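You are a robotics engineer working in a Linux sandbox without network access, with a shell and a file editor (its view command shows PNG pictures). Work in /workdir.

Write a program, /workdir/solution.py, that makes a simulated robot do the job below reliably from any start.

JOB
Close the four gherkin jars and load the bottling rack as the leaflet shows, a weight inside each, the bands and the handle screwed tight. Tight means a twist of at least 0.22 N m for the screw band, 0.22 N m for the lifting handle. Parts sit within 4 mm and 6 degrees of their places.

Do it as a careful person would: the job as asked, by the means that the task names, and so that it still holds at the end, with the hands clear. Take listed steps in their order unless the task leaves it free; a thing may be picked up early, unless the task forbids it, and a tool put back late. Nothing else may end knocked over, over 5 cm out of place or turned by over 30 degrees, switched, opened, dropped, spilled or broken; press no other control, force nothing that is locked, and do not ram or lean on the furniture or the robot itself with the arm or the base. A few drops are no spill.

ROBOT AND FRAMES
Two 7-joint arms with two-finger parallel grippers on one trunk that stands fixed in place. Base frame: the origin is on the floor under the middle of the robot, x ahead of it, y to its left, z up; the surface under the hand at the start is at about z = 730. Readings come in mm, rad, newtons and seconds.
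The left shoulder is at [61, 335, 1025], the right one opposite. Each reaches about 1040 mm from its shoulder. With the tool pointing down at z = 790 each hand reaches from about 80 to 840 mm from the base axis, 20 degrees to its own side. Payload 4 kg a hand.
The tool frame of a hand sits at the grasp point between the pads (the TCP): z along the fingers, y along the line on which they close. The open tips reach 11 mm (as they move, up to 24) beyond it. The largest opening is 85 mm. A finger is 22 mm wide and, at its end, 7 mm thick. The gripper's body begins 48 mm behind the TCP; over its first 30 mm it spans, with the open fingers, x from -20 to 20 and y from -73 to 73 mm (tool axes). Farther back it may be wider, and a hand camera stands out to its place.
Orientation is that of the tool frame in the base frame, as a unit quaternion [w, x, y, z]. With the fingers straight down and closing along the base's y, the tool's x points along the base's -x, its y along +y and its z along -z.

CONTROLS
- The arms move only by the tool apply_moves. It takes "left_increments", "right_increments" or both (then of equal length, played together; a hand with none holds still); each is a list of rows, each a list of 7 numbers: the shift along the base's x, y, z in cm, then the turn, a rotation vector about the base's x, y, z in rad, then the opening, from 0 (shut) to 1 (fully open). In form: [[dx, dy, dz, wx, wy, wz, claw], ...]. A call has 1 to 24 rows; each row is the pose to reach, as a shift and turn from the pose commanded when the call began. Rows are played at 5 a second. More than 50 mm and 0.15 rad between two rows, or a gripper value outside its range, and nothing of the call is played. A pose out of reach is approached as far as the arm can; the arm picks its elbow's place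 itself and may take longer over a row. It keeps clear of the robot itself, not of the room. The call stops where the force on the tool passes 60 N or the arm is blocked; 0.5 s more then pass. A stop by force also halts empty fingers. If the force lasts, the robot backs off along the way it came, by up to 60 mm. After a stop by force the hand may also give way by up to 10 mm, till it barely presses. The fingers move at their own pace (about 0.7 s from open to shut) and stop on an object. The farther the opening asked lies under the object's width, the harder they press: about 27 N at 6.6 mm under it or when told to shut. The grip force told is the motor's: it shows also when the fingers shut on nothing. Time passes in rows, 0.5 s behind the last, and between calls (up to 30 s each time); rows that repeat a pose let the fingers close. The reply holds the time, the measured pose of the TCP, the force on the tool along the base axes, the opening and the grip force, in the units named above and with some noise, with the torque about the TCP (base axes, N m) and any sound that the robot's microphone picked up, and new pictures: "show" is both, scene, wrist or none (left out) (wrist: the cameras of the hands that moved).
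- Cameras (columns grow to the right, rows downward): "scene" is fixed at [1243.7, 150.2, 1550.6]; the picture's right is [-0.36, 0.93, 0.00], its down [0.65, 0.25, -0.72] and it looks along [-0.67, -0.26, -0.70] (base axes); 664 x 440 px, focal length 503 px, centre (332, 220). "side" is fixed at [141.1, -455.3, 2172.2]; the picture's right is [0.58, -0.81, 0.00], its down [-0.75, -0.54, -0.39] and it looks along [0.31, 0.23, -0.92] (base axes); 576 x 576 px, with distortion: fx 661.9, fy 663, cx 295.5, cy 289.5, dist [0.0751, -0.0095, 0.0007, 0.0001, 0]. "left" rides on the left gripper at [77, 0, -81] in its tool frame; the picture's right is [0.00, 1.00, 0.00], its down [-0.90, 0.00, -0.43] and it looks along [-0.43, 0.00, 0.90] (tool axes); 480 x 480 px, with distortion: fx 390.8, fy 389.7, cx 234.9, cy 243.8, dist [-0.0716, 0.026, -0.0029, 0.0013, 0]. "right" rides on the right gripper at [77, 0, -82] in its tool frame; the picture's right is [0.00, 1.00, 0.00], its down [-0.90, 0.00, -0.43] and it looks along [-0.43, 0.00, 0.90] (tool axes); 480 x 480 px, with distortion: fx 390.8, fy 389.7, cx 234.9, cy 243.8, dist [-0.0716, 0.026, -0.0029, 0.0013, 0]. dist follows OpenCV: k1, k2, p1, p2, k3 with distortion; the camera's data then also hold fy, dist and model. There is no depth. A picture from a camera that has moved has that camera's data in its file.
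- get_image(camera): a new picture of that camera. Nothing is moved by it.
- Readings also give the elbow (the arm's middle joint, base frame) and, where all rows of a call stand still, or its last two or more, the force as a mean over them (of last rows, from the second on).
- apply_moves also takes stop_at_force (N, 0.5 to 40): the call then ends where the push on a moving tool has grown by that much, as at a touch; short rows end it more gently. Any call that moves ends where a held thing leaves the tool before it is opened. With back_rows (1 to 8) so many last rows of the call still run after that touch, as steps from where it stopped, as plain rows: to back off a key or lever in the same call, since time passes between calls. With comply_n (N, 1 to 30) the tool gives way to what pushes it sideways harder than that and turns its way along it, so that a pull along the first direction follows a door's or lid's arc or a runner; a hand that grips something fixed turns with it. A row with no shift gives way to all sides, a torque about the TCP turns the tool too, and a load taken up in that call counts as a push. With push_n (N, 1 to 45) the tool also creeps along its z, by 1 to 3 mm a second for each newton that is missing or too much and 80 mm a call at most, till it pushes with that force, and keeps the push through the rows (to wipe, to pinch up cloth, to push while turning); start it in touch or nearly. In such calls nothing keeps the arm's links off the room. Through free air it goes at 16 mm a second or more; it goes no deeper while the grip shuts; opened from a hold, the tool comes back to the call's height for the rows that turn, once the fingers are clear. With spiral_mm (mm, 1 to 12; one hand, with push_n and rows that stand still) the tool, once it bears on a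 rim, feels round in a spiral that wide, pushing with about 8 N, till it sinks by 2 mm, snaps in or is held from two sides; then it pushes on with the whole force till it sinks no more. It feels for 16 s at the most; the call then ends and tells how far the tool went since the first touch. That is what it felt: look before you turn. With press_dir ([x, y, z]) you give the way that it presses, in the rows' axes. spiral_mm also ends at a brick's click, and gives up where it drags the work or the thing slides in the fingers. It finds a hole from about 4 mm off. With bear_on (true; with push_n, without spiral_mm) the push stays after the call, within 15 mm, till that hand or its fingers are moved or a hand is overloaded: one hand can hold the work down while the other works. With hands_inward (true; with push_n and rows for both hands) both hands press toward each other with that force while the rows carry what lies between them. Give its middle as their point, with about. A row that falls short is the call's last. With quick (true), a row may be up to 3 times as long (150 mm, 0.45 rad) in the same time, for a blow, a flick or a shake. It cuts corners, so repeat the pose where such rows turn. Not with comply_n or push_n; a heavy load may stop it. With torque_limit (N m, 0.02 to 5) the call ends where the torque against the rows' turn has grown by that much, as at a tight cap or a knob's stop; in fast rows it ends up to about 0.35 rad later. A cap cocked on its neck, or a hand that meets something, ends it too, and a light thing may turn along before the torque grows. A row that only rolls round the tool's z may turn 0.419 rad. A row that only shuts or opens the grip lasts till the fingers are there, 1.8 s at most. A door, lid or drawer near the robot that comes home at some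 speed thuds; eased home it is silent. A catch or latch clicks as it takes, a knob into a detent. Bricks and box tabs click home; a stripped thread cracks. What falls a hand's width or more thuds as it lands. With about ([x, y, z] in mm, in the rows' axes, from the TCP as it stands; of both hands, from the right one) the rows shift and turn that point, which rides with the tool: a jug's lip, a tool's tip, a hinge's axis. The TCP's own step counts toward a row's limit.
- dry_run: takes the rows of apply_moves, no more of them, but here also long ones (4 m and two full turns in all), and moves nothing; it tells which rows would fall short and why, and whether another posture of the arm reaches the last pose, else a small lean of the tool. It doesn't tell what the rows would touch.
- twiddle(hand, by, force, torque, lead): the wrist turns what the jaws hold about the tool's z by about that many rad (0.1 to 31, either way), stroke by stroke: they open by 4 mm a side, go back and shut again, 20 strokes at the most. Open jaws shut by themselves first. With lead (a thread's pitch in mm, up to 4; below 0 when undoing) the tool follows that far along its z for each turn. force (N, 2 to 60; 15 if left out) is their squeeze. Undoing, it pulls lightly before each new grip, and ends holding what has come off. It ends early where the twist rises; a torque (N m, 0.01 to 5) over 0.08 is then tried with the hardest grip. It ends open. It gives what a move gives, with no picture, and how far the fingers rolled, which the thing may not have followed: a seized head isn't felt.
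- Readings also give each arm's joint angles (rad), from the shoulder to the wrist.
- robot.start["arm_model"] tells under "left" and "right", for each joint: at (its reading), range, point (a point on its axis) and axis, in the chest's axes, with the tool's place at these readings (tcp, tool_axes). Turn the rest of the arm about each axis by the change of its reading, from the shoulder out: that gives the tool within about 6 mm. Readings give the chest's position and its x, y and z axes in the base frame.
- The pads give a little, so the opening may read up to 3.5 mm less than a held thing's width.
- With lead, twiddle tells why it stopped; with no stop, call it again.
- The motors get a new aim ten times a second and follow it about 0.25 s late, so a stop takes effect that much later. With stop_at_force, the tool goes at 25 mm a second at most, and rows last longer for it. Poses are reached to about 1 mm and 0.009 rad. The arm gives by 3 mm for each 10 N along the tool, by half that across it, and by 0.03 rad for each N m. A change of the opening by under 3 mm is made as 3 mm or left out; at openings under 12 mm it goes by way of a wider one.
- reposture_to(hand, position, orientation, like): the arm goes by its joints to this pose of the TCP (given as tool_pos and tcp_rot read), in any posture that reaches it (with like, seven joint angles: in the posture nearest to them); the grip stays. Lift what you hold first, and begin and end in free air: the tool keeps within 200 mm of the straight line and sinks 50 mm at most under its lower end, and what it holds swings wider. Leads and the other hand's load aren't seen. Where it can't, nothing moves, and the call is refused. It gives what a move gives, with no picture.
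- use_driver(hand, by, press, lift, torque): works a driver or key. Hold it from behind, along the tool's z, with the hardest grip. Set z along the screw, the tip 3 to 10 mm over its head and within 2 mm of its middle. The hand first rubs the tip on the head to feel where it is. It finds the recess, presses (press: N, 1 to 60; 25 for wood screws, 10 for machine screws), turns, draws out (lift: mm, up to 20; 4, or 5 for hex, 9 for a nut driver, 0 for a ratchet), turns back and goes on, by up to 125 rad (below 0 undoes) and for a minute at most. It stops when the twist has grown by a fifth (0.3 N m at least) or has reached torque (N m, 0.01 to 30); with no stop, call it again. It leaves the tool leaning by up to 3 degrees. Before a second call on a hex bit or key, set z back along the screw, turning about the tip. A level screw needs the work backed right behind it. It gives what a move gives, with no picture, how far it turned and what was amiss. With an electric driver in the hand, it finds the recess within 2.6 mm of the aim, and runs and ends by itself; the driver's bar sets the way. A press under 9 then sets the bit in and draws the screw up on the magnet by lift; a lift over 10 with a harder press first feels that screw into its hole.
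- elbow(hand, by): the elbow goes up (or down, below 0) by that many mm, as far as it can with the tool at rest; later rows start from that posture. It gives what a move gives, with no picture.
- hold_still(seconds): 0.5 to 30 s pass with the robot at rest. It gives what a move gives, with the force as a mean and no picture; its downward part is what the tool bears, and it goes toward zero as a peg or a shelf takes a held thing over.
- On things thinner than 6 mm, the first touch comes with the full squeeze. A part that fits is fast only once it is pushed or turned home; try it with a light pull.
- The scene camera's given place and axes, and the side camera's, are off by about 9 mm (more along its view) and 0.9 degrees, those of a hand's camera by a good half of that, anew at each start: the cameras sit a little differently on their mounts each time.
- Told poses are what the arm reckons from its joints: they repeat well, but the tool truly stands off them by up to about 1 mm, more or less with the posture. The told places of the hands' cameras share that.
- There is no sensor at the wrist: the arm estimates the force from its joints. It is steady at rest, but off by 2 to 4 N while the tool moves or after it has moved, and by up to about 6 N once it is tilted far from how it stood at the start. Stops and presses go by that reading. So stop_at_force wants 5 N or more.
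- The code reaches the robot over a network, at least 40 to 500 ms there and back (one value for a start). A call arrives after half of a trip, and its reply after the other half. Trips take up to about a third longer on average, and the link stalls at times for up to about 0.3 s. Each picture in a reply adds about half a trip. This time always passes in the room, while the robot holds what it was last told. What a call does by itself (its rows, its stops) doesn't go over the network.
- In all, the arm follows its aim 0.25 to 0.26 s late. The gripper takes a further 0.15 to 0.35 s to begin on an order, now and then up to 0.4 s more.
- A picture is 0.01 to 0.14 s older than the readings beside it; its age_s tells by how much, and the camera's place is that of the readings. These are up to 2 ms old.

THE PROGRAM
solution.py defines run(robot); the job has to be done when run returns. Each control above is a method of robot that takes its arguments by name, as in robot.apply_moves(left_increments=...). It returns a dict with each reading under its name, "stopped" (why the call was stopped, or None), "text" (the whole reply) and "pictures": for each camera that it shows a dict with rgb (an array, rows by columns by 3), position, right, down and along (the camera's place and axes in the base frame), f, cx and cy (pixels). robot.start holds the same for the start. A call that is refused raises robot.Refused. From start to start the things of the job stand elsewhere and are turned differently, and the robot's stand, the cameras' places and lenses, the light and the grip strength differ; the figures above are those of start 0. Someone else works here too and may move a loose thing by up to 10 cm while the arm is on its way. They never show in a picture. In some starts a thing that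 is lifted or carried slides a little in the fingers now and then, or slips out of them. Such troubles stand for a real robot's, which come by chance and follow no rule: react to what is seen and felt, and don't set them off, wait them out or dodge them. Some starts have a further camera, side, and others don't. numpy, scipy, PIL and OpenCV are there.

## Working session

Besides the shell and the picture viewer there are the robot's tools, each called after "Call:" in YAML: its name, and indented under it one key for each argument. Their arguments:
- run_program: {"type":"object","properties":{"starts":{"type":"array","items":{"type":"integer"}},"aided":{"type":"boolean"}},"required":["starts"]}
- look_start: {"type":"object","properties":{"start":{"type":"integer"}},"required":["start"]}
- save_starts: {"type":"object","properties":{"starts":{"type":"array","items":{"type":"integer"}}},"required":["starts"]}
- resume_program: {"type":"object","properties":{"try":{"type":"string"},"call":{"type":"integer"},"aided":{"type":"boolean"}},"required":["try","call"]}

Start 0 reads:
time_s: 0.0
left_tool_pos: [448.9, 98.9, 1048.9]
left_tcp_rot: [0.0, 0.0, 1.0, 0.0]
left_wrist_force: [0.0, 0.0, 0.0]
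left_torque: [0.0, 0.0, 0.0]
left_grip_width: 85.1
left_grip_force: 0.0
left_joint angles: [0.187, 0.4, -0.525, 1.405, 0.201, 1.391, 2.428]
left_elbow: [218.9, 306.0, 1413.9]
right_tool_pos: [463.6, -282.5, 1056.5]
right_tcp_rot: [0.0, 0.0, 1.0, 0.0]
right_wrist_force: [0.0, 0.0, 0.0]
right_torque: [0.0, 0.0, 0.0]
right_grip_width: 85.1
right_grip_force: 0.1
right_joint angles: [-0.716, 0.606, -1.433, 1.522, 0.6, 1.534, 2.429]
right_elbow: [229.9, -491.9, 1374.0]
chest position: [0.0, 0.1, 1024.6]
chest axes: [[1.0, 0.0, 0.0], [0.0, 1.0, 0.0], [0.0, 0.0, 1.0]]
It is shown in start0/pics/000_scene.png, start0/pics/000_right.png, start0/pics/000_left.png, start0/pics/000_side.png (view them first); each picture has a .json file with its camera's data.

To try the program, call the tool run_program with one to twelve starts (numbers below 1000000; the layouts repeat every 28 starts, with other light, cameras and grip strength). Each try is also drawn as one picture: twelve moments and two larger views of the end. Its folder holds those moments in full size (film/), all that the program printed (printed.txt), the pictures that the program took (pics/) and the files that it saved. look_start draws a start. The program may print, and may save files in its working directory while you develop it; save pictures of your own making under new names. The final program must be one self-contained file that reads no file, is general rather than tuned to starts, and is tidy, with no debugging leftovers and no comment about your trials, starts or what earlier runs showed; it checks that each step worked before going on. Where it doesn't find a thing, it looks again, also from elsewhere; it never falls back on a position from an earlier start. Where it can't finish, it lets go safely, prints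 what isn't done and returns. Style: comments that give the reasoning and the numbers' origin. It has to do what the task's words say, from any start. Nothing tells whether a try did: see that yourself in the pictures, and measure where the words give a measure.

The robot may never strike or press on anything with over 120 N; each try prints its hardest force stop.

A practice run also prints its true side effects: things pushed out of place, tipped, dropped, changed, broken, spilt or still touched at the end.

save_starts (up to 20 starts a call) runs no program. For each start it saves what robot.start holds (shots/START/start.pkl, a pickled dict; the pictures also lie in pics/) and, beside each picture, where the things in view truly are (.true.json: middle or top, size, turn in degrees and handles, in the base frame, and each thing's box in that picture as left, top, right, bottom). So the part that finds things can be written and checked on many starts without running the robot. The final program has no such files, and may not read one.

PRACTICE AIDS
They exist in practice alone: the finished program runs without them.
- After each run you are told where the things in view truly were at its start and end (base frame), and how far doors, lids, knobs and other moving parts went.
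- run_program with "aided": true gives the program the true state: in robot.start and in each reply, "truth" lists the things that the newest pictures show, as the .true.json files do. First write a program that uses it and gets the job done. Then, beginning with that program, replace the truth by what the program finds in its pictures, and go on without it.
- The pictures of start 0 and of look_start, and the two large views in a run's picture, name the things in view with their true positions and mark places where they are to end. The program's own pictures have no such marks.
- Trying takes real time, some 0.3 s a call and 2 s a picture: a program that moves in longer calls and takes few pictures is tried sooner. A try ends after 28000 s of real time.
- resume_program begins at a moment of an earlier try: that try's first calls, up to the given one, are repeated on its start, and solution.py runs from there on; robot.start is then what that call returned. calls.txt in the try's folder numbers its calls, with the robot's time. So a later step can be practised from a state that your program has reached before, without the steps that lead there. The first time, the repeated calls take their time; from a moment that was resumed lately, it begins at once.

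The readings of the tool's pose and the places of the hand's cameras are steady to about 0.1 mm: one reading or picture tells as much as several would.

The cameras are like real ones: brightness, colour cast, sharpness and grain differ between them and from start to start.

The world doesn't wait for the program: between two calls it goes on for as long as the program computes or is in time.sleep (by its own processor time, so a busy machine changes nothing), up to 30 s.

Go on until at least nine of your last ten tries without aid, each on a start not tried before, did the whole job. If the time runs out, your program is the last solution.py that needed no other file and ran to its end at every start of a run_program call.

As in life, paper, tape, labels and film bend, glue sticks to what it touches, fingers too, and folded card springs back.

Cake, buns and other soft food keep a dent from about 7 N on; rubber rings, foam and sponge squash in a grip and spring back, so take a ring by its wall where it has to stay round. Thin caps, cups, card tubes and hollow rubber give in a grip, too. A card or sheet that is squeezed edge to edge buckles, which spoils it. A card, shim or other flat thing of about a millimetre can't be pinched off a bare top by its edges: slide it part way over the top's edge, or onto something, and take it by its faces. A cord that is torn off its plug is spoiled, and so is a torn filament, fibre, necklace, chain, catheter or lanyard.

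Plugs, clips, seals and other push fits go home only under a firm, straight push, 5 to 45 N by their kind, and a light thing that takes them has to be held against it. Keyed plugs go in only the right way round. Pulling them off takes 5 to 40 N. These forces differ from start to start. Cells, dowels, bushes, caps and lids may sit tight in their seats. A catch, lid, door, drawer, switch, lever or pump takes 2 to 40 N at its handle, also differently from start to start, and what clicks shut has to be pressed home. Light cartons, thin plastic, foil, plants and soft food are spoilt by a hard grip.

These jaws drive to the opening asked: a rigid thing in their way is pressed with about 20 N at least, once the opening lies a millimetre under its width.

```bash
cd /workdir; ls -laR . | head -50; cat start0/pics/*.json; nproc; free -g; python3 -V; python3 -c "import cv2, numpy, scipy; print(cv2.__version__, numpy.__version__, scipy.__version__)"
```

```text
.:
total 16
drwxr-xr-x  4 agent agent 4096 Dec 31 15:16 .
drwxr-xr-x 22 root  root  4096 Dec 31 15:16 ..
drwxr-xr-x  2 agent agent 4096 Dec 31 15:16 pics
drwxr-xr-x  3 agent agent 4096 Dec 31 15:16 start0

./pics:
total 8
drwxr-xr-x 2 agent agent 4096 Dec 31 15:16 .
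drwxr-xr-x 4 agent agent 4096 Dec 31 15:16 ..

./start0:
total 12
drwxr-xr-x 3 agent agent 4096 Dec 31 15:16 .
drwxr-xr-x 4 agent agent 4096 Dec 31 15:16 ..
drwxr-xr-x 2 agent agent 4096 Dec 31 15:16 pics

./start0/pics:
total 1672
drwxr-xr-x 2 agent agent   4096 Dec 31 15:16 .
drwxr-xr-x 3 agent agent   4096 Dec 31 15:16 ..
-rw-r--r-- 1 agent agent    270 Jan  1  1970 000_left.json
-rw-r--r-- 1 agent agent 331077 Jan  1  1970 000_left.png
-rw-r--r-- 1 agent agent    274 Jan  1  1970 000_right.json
-rw-r--r-- 1 agent agent 306860 Jan  1  1970 000_right.png
-rw-r--r-- 1 agent agent    197 Jan  1  1970 000_scene.json
-rw-r--r-- 1 agent agent 522837 Jan  1  1970 000_scene.png
-rw-r--r-- 1 agent agent    274 Jan  1  1970 000_side.json
-rw-r--r-- 1 agent agent 521614 Jan  1  1970 000_side.png
{"position": [372.4, 99.0, 1129.7], "right": [0.0002, 1.0, 0.0008], "down": [0.9022, -0.0005, 0.4315], "along": [0.4315, 0.0006, -0.9022], "f": 390.8, "cx": 234.9, "cy": 243.8, "fy": 389.7, "dist": [-0.0716, 0.026, -0.0029, 0.0013, 0], "model": "radial", "age_s": 0.043}{"position": [386.2, -282.4, 1137.5], "right": [0.0002, 1.0, -0.0003], "down": [0.9026, -0.0001, 0.4306], "along": [0.4306, -0.0003, -0.9026], "f": 390.8, "cx": 234.9, "cy": 243.8, "fy": 389.7, "dist": [-0.0716, 0.026, -0.0029, 0.0013, 0], "model": "radial", "age_s": 0.033}{"position": [1243.7, 150.2, 1550.6], "right": [-0.3569, 0.9341, 0.0], "down": [0.6527, 0.2494, -0.7154], "along": [-0.6683, -0.2554, -0.6987], "f": 503.2, "cx": 332.0, "cy": 220.0, "age_s": 0.042}{"position": [141.1, -455.3, 2172.2], "right": [0.5834, -0.8122, 0.0], "down": [-0.7491, -0.538, -0.3865], "along": [0.3139, 0.2255, -0.9223], "f": 661.9, "cx": 295.5, "cy": 289.5, "fy": 663.0, "dist": [0.0751, -0.0095, 0.0007, 0.0001, 0], "model": "radial", "age_s":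 0.032}2
               total        used        free      shared  buff/cache   available
Mem:               3           0           3           0           0           3
Swap:              0           0           0
Python 3.13.15
4.12.0 2.3.5 1.16.1
```

View /workdir/start0/pics/000_scene.png

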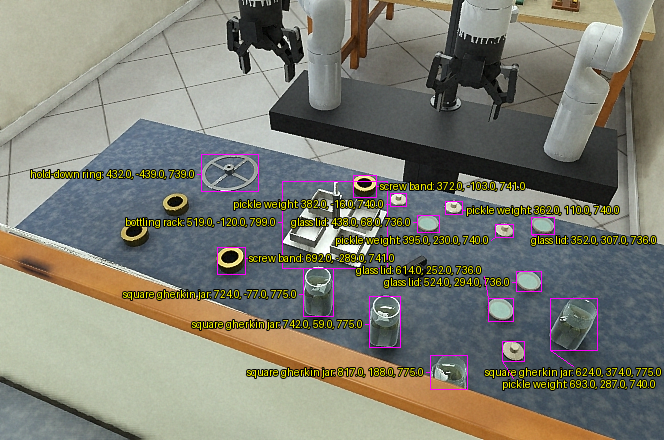

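View /workdir/start0/pics/000_right.png

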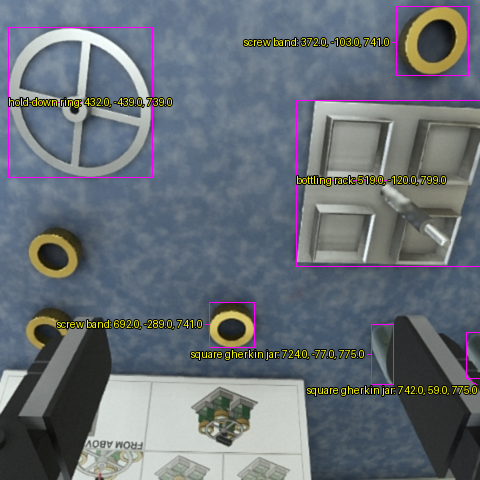

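View /workdir/start0/pics/000_left.png

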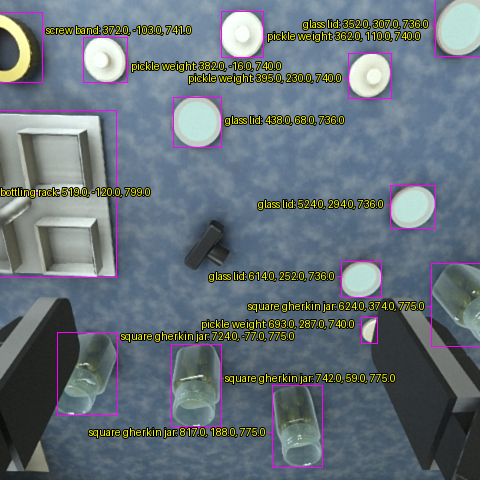

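View /workdir/start0/pics/000_side.png

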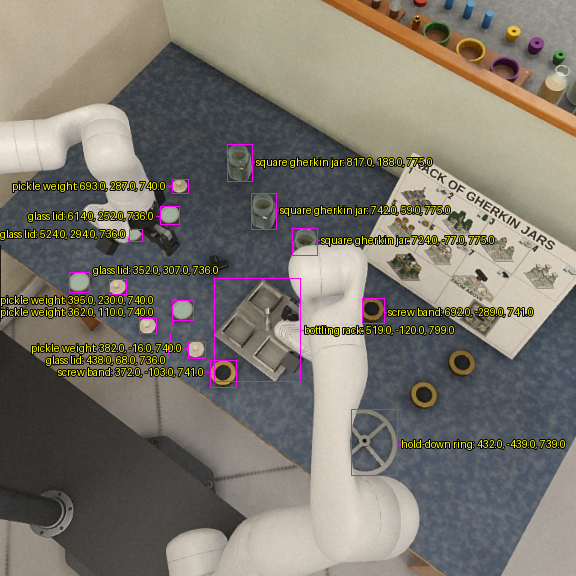

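Call:
save_starts:
  starts: [0,1,2,3,4,5,6,7,8,9,10,11,12,13]

```text
shots/0: start.pkl, pics/000_scene.true.json, pics/000_right.true.json, pics/000_left.true.json, pics/000_side.true.json
shots/1: start.pkl, pics/000_scene.true.json, pics/000_right.true.json, pics/000_left.true.json, pics/000_side.true.json
shots/2: start.pkl, pics/000_scene.true.json, pics/000_right.true.json, pics/000_left.true.json, pics/000_side.true.json
shots/3: start.pkl, pics/000_scene.true.json, pics/000_right.true.json, pics/000_left.true.json, pics/000_side.true.json
shots/4: start.pkl, pics/000_scene.true.json, pics/000_right.true.json, pics/000_left.true.json, pics/000_side.true.json
shots/5: start.pkl, pics/000_scene.true.json, pics/000_right.true.json, pics/000_left.true.json, pics/000_side.true.json
shots/6: start.pkl, pics/000_scene.true.json, pics/000_right.true.json, pics/000_left.true.json, pics/000_side.true.json
shots/7: start.pkl, pics/000_scene.true.json, pics/000_right.true.json, pics/000_left.true.json, pics/000_side.true.json
shots/8: start.pkl, pics/000_scene.true.json, pics/000_right.true.json, pics/000_left.true.json, pics/000_side.true.json
shots/9: start.pkl, pics/000_scene.true.json, pics/000_right.true.json, pics/000_left.true.json, pics/000_side.true.json
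shots/10: start.pkl, pics/000_scene.true.json, pics/000_right.true.json, pics/000_left.true.json, pics/000_side.true.json
shots/11: start.pkl, pics/000_scene.true.json, pics/000_right.true.json, pics/000_left.true.json, pics/000_side.true.json
shots/12: start.pkl, pics/000_scene.true.json, pics/000_right.true.json, pics/000_left.true.json, pics/000_side.true.json
shots/13: start.pkl, pics/000_scene.true.json, pics/000_right.true.json, pics/000_left.true.json, pics/000_side.true.json
```

Call:
save_starts:
  starts: [14,15,16,17,18,19,20,21,22,23,24,25,26,27]

```text
shots/14: start.pkl, pics/000_scene.true.json, pics/000_right.true.json, pics/000_left.true.json, pics/000_side.true.json
shots/15: start.pkl, pics/000_scene.true.json, pics/000_right.true.json, pics/000_left.true.json, pics/000_side.true.json
shots/16: start.pkl, pics/000_scene.true.json, pics/000_right.true.json, pics/000_left.true.json, pics/000_side.true.json
shots/17: start.pkl, pics/000_scene.true.json, pics/000_right.true.json, pics/000_left.true.json, pics/000_side.true.json
shots/18: start.pkl, pics/000_scene.true.json, pics/000_right.true.json, pics/000_left.true.json, pics/000_side.true.json
shots/19: start.pkl, pics/000_scene.true.json, pics/000_right.true.json, pics/000_left.true.json, pics/000_side.true.json
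shots/20: start.pkl, pics/000_scene.true.json, pics/000_right.true.json, pics/000_left.true.json, pics/000_side.true.json
shots/21: start.pkl, pics/000_scene.true.json, pics/000_right.true.json, pics/000_left.true.json, pics/000_side.true.json
shots/22: start.pkl, pics/000_scene.true.json, pics/000_right.true.json, pics/000_left.true.json, pics/000_side.true.json
shots/23: start.pkl, pics/000_scene.true.json, pics/000_right.true.json, pics/000_left.true.json, pics/000_side.true.json
shots/24: start.pkl, pics/000_scene.true.json, pics/000_right.true.json, pics/000_left.true.json, pics/000_side.true.json
shots/25: start.pkl, pics/000_scene.true.json, pics/000_right.true.json, pics/000_left.true.json, pics/000_side.true.json
shots/26: start.pkl, pics/000_scene.true.json, pics/000_right.true.json, pics/000_left.true.json, pics/000_side.true.json
shots/27: start.pkl, pics/000_scene.true.json, pics/000_right.true.json, pics/000_left.true.json, pics/000_side.true.json
```

```bash
cd /workdir; ls -R shots/0; cat shots/0/pics/000_scene.true.json; echo; python3 -c "
import pickle
s=pickle.load(open('shots/0/start.pkl','rb'))
for k,v in s.items():
    if k=='pictures':
        for c,p in v.items(): print(c,{a:(b if a!='rgb' else b.shape) for a,b in p.items()})
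    else: print(k,repr(v))
"
```

```text
shots/0:
pics
start.pkl

shots/0/pics:
000_left.json
000_left.png
000_left.true.json
000_right.json
000_right.png
000_right.true.json
000_scene.json
000_scene.png
000_scene.true.json
000_side.json
000_side.png
000_side.true.json
{"time_s": 0.0, "things": [{"name": "bottling rack", "centre": [519.0, -120.0, 799.0], "size": [180.0, 180.0, 138.0], "yaw": 88.0, "tilt": 0, "foot_top_z": [730.0, 868.0], "box": [282, 181, 387, 268]}, {"name": "square gherkin jar", "centre": [624.0, 374.0, 775.0], "size": [52.0, 52.0, 90.0], "yaw": 163.0, "tilt": 0, "foot_top_z": [730.0, 820.0], "box": [550, 298, 597, 350]}, {"name": "pickle weight", "centre": [395.0, 230.0, 740.0], "size": [38.0, 38.0, 20.0], "yaw": -73.0, "tilt": 0, "foot_top_z": [730.0, 750.0], "box": [495, 224, 513, 237]}, {"name": "glass lid", "centre": [352.0, 307.0, 736.0], "size": [47.0, 47.0, 12.0], "yaw": 178.0, "tilt": 0, "foot_top_z": [730.0, 742.0], "box": [531, 217, 554, 234]}, {"name": "square gherkin jar", "centre": [724.0, -77.0, 775.0], "size": [52.0, 52.0, 90.0], "yaw": -79.0, "tilt": 0, "foot_top_z": [730.0, 820.0], "box": [303, 268, 333, 316]}, {"name": "pickle weight", "centre": [362.0, 110.0, 740.0], "size": [38.0, 38.0, 20.0], "yaw": -123.0, "tilt": 0, "foot_top_z": [730.0, 750.0], "box": [445, 201, 462, 214]}, {"name": "glass lid", "centre": [524.0, 294.0, 736.0], "size": [47.0, 47.0, 12.0], "yaw": -13.0, "tilt": 0, "foot_top_z": [730.0, 742.0], "box": [516, 271, 541, 291]}, {"name": "square gherkin jar", "centre": [742.0, 59.0, 775.0], "size": [52.0, 52.0, 90.0], "yaw": -74.0, "tilt": 0, "foot_top_z": [730.0, 820.0], "box": [369, 296, 400, 347]}, {"name": "pickle weight", "centre": [382.0, -16.0, 740.0], "size": [38.0, 38.0, 20.0], "yaw": -157.0, "tilt": 0, "foot_top_z":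 [730.0, 750.0], "box": [390, 193, 406, 206]}, {"name": "glass lid", "centre": [438.0, 68.0, 736.0], "size": [47.0, 47.0, 12.0], "yaw": 91.0, "tilt": 0, "foot_top_z": [730.0, 742.0], "box": [417, 215, 439, 232]}, {"name": "square gherkin jar", "centre": [817.0, 188.0, 775.0], "size": [52.0, 52.0, 90.0], "yaw": 109.0, "tilt": 0, "foot_top_z": [730.0, 820.0], "box": [430, 355, 467, 389]}, {"name": "pickle weight", "centre": [693.0, 287.0, 740.0], "size": [38.0, 38.0, 20.0], "yaw": -150.0, "tilt": 0, "foot_top_z": [730.0, 750.0], "box": [502, 341, 524, 361]}, {"name": "glass lid", "centre": [614.0, 252.0, 736.0], "size": [47.0, 47.0, 12.0], "yaw": -89.0, "tilt": 0, "foot_top_z": [730.0, 742.0], "box": [488, 298, 513, 321]}, {"name": "hold-down ring", "centre": [432.0, -439.0, 739.0], "size": [142.0, 142.0, 18.0], "yaw": 166.0, "tilt": 0, "foot_top_z": [730.0, 748.0], "box": [201, 154, 258, 191]}, {"name": "screw band", "centre": [372.0, -103.0, 741.0], "size": [55.0, 55.0, 22.0], "yaw": -4.0, "tilt": 0, "foot_top_z": [730.0, 752.0], "box": [353, 175, 376, 197]}, {"name": "screw band", "centre": [692.0, -289.0, 741.0], "size": [55.0, 55.0, 22.0], "yaw": 37.0, "tilt": 0, "foot_top_z": [730.0, 752.0], "box": [217, 247, 245, 274]}]}
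stopped None
text 'time_s: 0.0\nleft_tool_pos: [448.9, 98.9, 1048.9]\nleft_tcp_rot: [0.0, 0.0, 1.0, 0.0]\nleft_wrist_force: [0.0, 0.0, 0.0]\nleft_torque: [0.0, 0.0, 0.0]\nleft_grip_width: 85.1\nleft_grip_force: 0.0\nleft_joint angles: [0.187, 0.4, -0.525, 1.405, 0.201, 1.391, 2.428]\nleft_elbow: [218.9, 306.0, 1413.9]\nright_tool_pos: [463.6, -282.5, 1056.5]\nright_tcp_rot: [0.0, 0.0, 1.0, 0.0]\nright_wrist_force: [0.0, 0.0, 0.0]\nright_torque: [0.0, 0.0, 0.0]\nright_grip_width: 85.1\nright_grip_force: 0.1\nright_joint angles: [-0.716, 0.606, -1.433, 1.522, 0.6, 1.534, 2.429]\nright_elbow: [229.9, -491.9, 1374.0]\nchest position: [0.0, 0.1, 1024.6]\nchest axes: [[1.0, 0.0, 0.0], [0.0, 1.0, 0.0], [0.0, 0.0, 1.0]]'
time_s 0.0
left_tool_pos [448.9, 98.9, 1048.9]
left_tcp_rot [0.0, 0.0, 1.0, 0.0]
left_wrist_force [0.0, 0.0, 0.0]
left_torque [0.0, 0.0, 0.0]
left_grip_width 85.1
left_grip_force 0.0
left_joint angles [0.187, 0.4, -0.525, 1.405, 0.201, 1.391, 2.428]
left_elbow [218.9, 306.0, 1413.9]
right_tool_pos [463.6, -282.5, 1056.5]
right_tcp_rot [0.0, 0.0, 1.0, 0.0]
right_wrist_force [0.0, 0.0, 0.0]
right_torque [0.0, 0.0, 0.0]
right_grip_width 85.1
right_grip_force 0.1
right_joint angles [-0.716, 0.606, -1.433, 1.522, 0.6, 1.534, 2.429]
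right_elbow [229.9, -491.9, 1374.0]
chest position [0.0, 0.1, 1024.6]
chest axes [[1.0, 0.0, 0.0], [0.0, 1.0, 0.0], [0.0, 0.0, 1.0]]
scene {'position': array([1243.7,  150.2, 1550.6]), 'right': array([-0.3569,  0.9341,  0.    ]), 'down': array([ 0.6527,  0.2494, -0.7154]), 'along': array([-0.6683, -0.2554, -0.6987]), 'f': 503.2, 'cx': 332.0, 'cy': 220.0, 'age_s': 0.042, 'rgb': (440, 664, 3)}
right {'position': array([ 386.2, -282.4, 1137.5]), 'right': array([ 2.e-04,  1.e+00, -3.e-04]), 'down': array([ 9.026e-01, -1.000e-04,  4.306e-01]), 'along': array([ 4.306e-01, -3.000e-04, -9.026e-01]), 'f': 390.8, 'cx': 234.9, 'cy': 243.8, 'fy': 389.7, 'dist': array([-0.0716,  0.026 , -0.0029,  0.0013,  0.    ]), 'model': 'radial', 'age_s': 0.033, 'rgb': (480, 480, 3)}
left {'position': array([ 372.4,   99. , 1129.7]), 'right': array([2.e-04, 1.e+00, 8.e-04]), 'down': array([ 9.022e-01, -5.000e-04,  4.315e-01]), 'along': array([ 4.315e-01,  6.000e-04, -9.022e-01]), 'f': 390.8, 'cx': 234.9, 'cy': 243.8, 'fy': 389.7, 'dist': array([-0.0716,  0.026 , -0.0029,  0.0013,  0.    ]), 'model': 'radial', 'age_s': 0.043, 'rgb': (480, 480, 3)}
side {'position': array([ 141.1, -455.3, 2172.2]), 'right': array([ 0.5834, -0.8122,  0.    ]), 'down': array([-0.7491, -0.538 , -0.3865]), 'along': array([ 0.3139,  0.2255, -0.9223]), 'f': 661.9, 'cx': 295.5, 'cy': 289.5, 'fy': 663.0, 'dist': array([ 0.0751, -0.0095,  0.0007,  0.0001,  0.    ]), 'model': 'radial', 'age_s': 0.032, 'rgb': (576, 576, 3)}
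arm_model {'left': {'at': [0.18658, 0.39968, -0.52534, 1.40447, 0.20036, 1.39033, 2.4281], 'range': [[-3.05433, 3.05433], [-2.19911, 2.19911], [-3.05433, 3.05433], [0.03491, 2.53073], [-3.05433, 3.05433], [-2.04204, 2.04204], [-3.05433, 3.05433]], 'point': [[60.0, 330.0, -128.4], [61.0, 335.3, 0.0], [142.6, 326.4, 193.8], [219.1, 306.3, 388.8], [370.3, 167.3, 352.7], [449.0, 99.0, 333.7], [448.9, 98.9, 166.2]], 'axis': [[0.0, 0.0, -1.0], [0.1854, 0.9827, 0.0], [0.3823, -0.0722, 0.9212], [0.6144, 0.7645, -0.1951], [0.744, -0.6437, -0.1794], [0.6544, 0.7561, 0.0007], [0.0005, 0.0005, -1.0]], 'slides': [False, False, False, False, False, False, False], 'tcp': [449.0, 99.0, 24.2], 'tool_axes': [[-1.0, -0.0001, -0.0005], [-0.0001, 1.0, 0.0005], [0.0005, 0.0005, -1.0]]}, 'right': {'at': [-0.71611, 0.60598, -1.43239, 1.5214, 0.59987, 1.53362, 2.42897], 'range': [[-3.05433, 3.05433], [-2.19911, 2.19911], [-3.05433, 3.05433], [0.03491, 2.53073], [-3.05433, 3.05433], [-2.04204, 2.04204], [-3.05433, 3.05433]], 'point': [[60.0, -330.0, -128.4], [56.5, -334.1, 0.0], [142.7, -417.5, 172.9], [229.7, -492.1, 349.4], [384.0, -351.8, 345.1], [464.0, -282.5, 341.1], [463.8, -282.5, 173.7]], 'axis': [[0.0, 0.0, 1.0], [0.6564, 0.7544, 0.0], [-0.4296, 0.3739, -0.822], [-0.5235, 0.6385, 0.5641], [-0.7561, -0.6534, 0.0379], [-0.6539, 0.7566, -0.0001], [0.0005, 0.0005, 1.0]], 'slides': [False, False, False, False, False, False, False], 'tcp': [463.7, -282.5, 31.6], 'tool_axes': [[-1.0, -0.0001, 0.0005], [-0.0001, 1.0, -0.0005], [-0.0005, -0.0005, -1.0]]}}
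```

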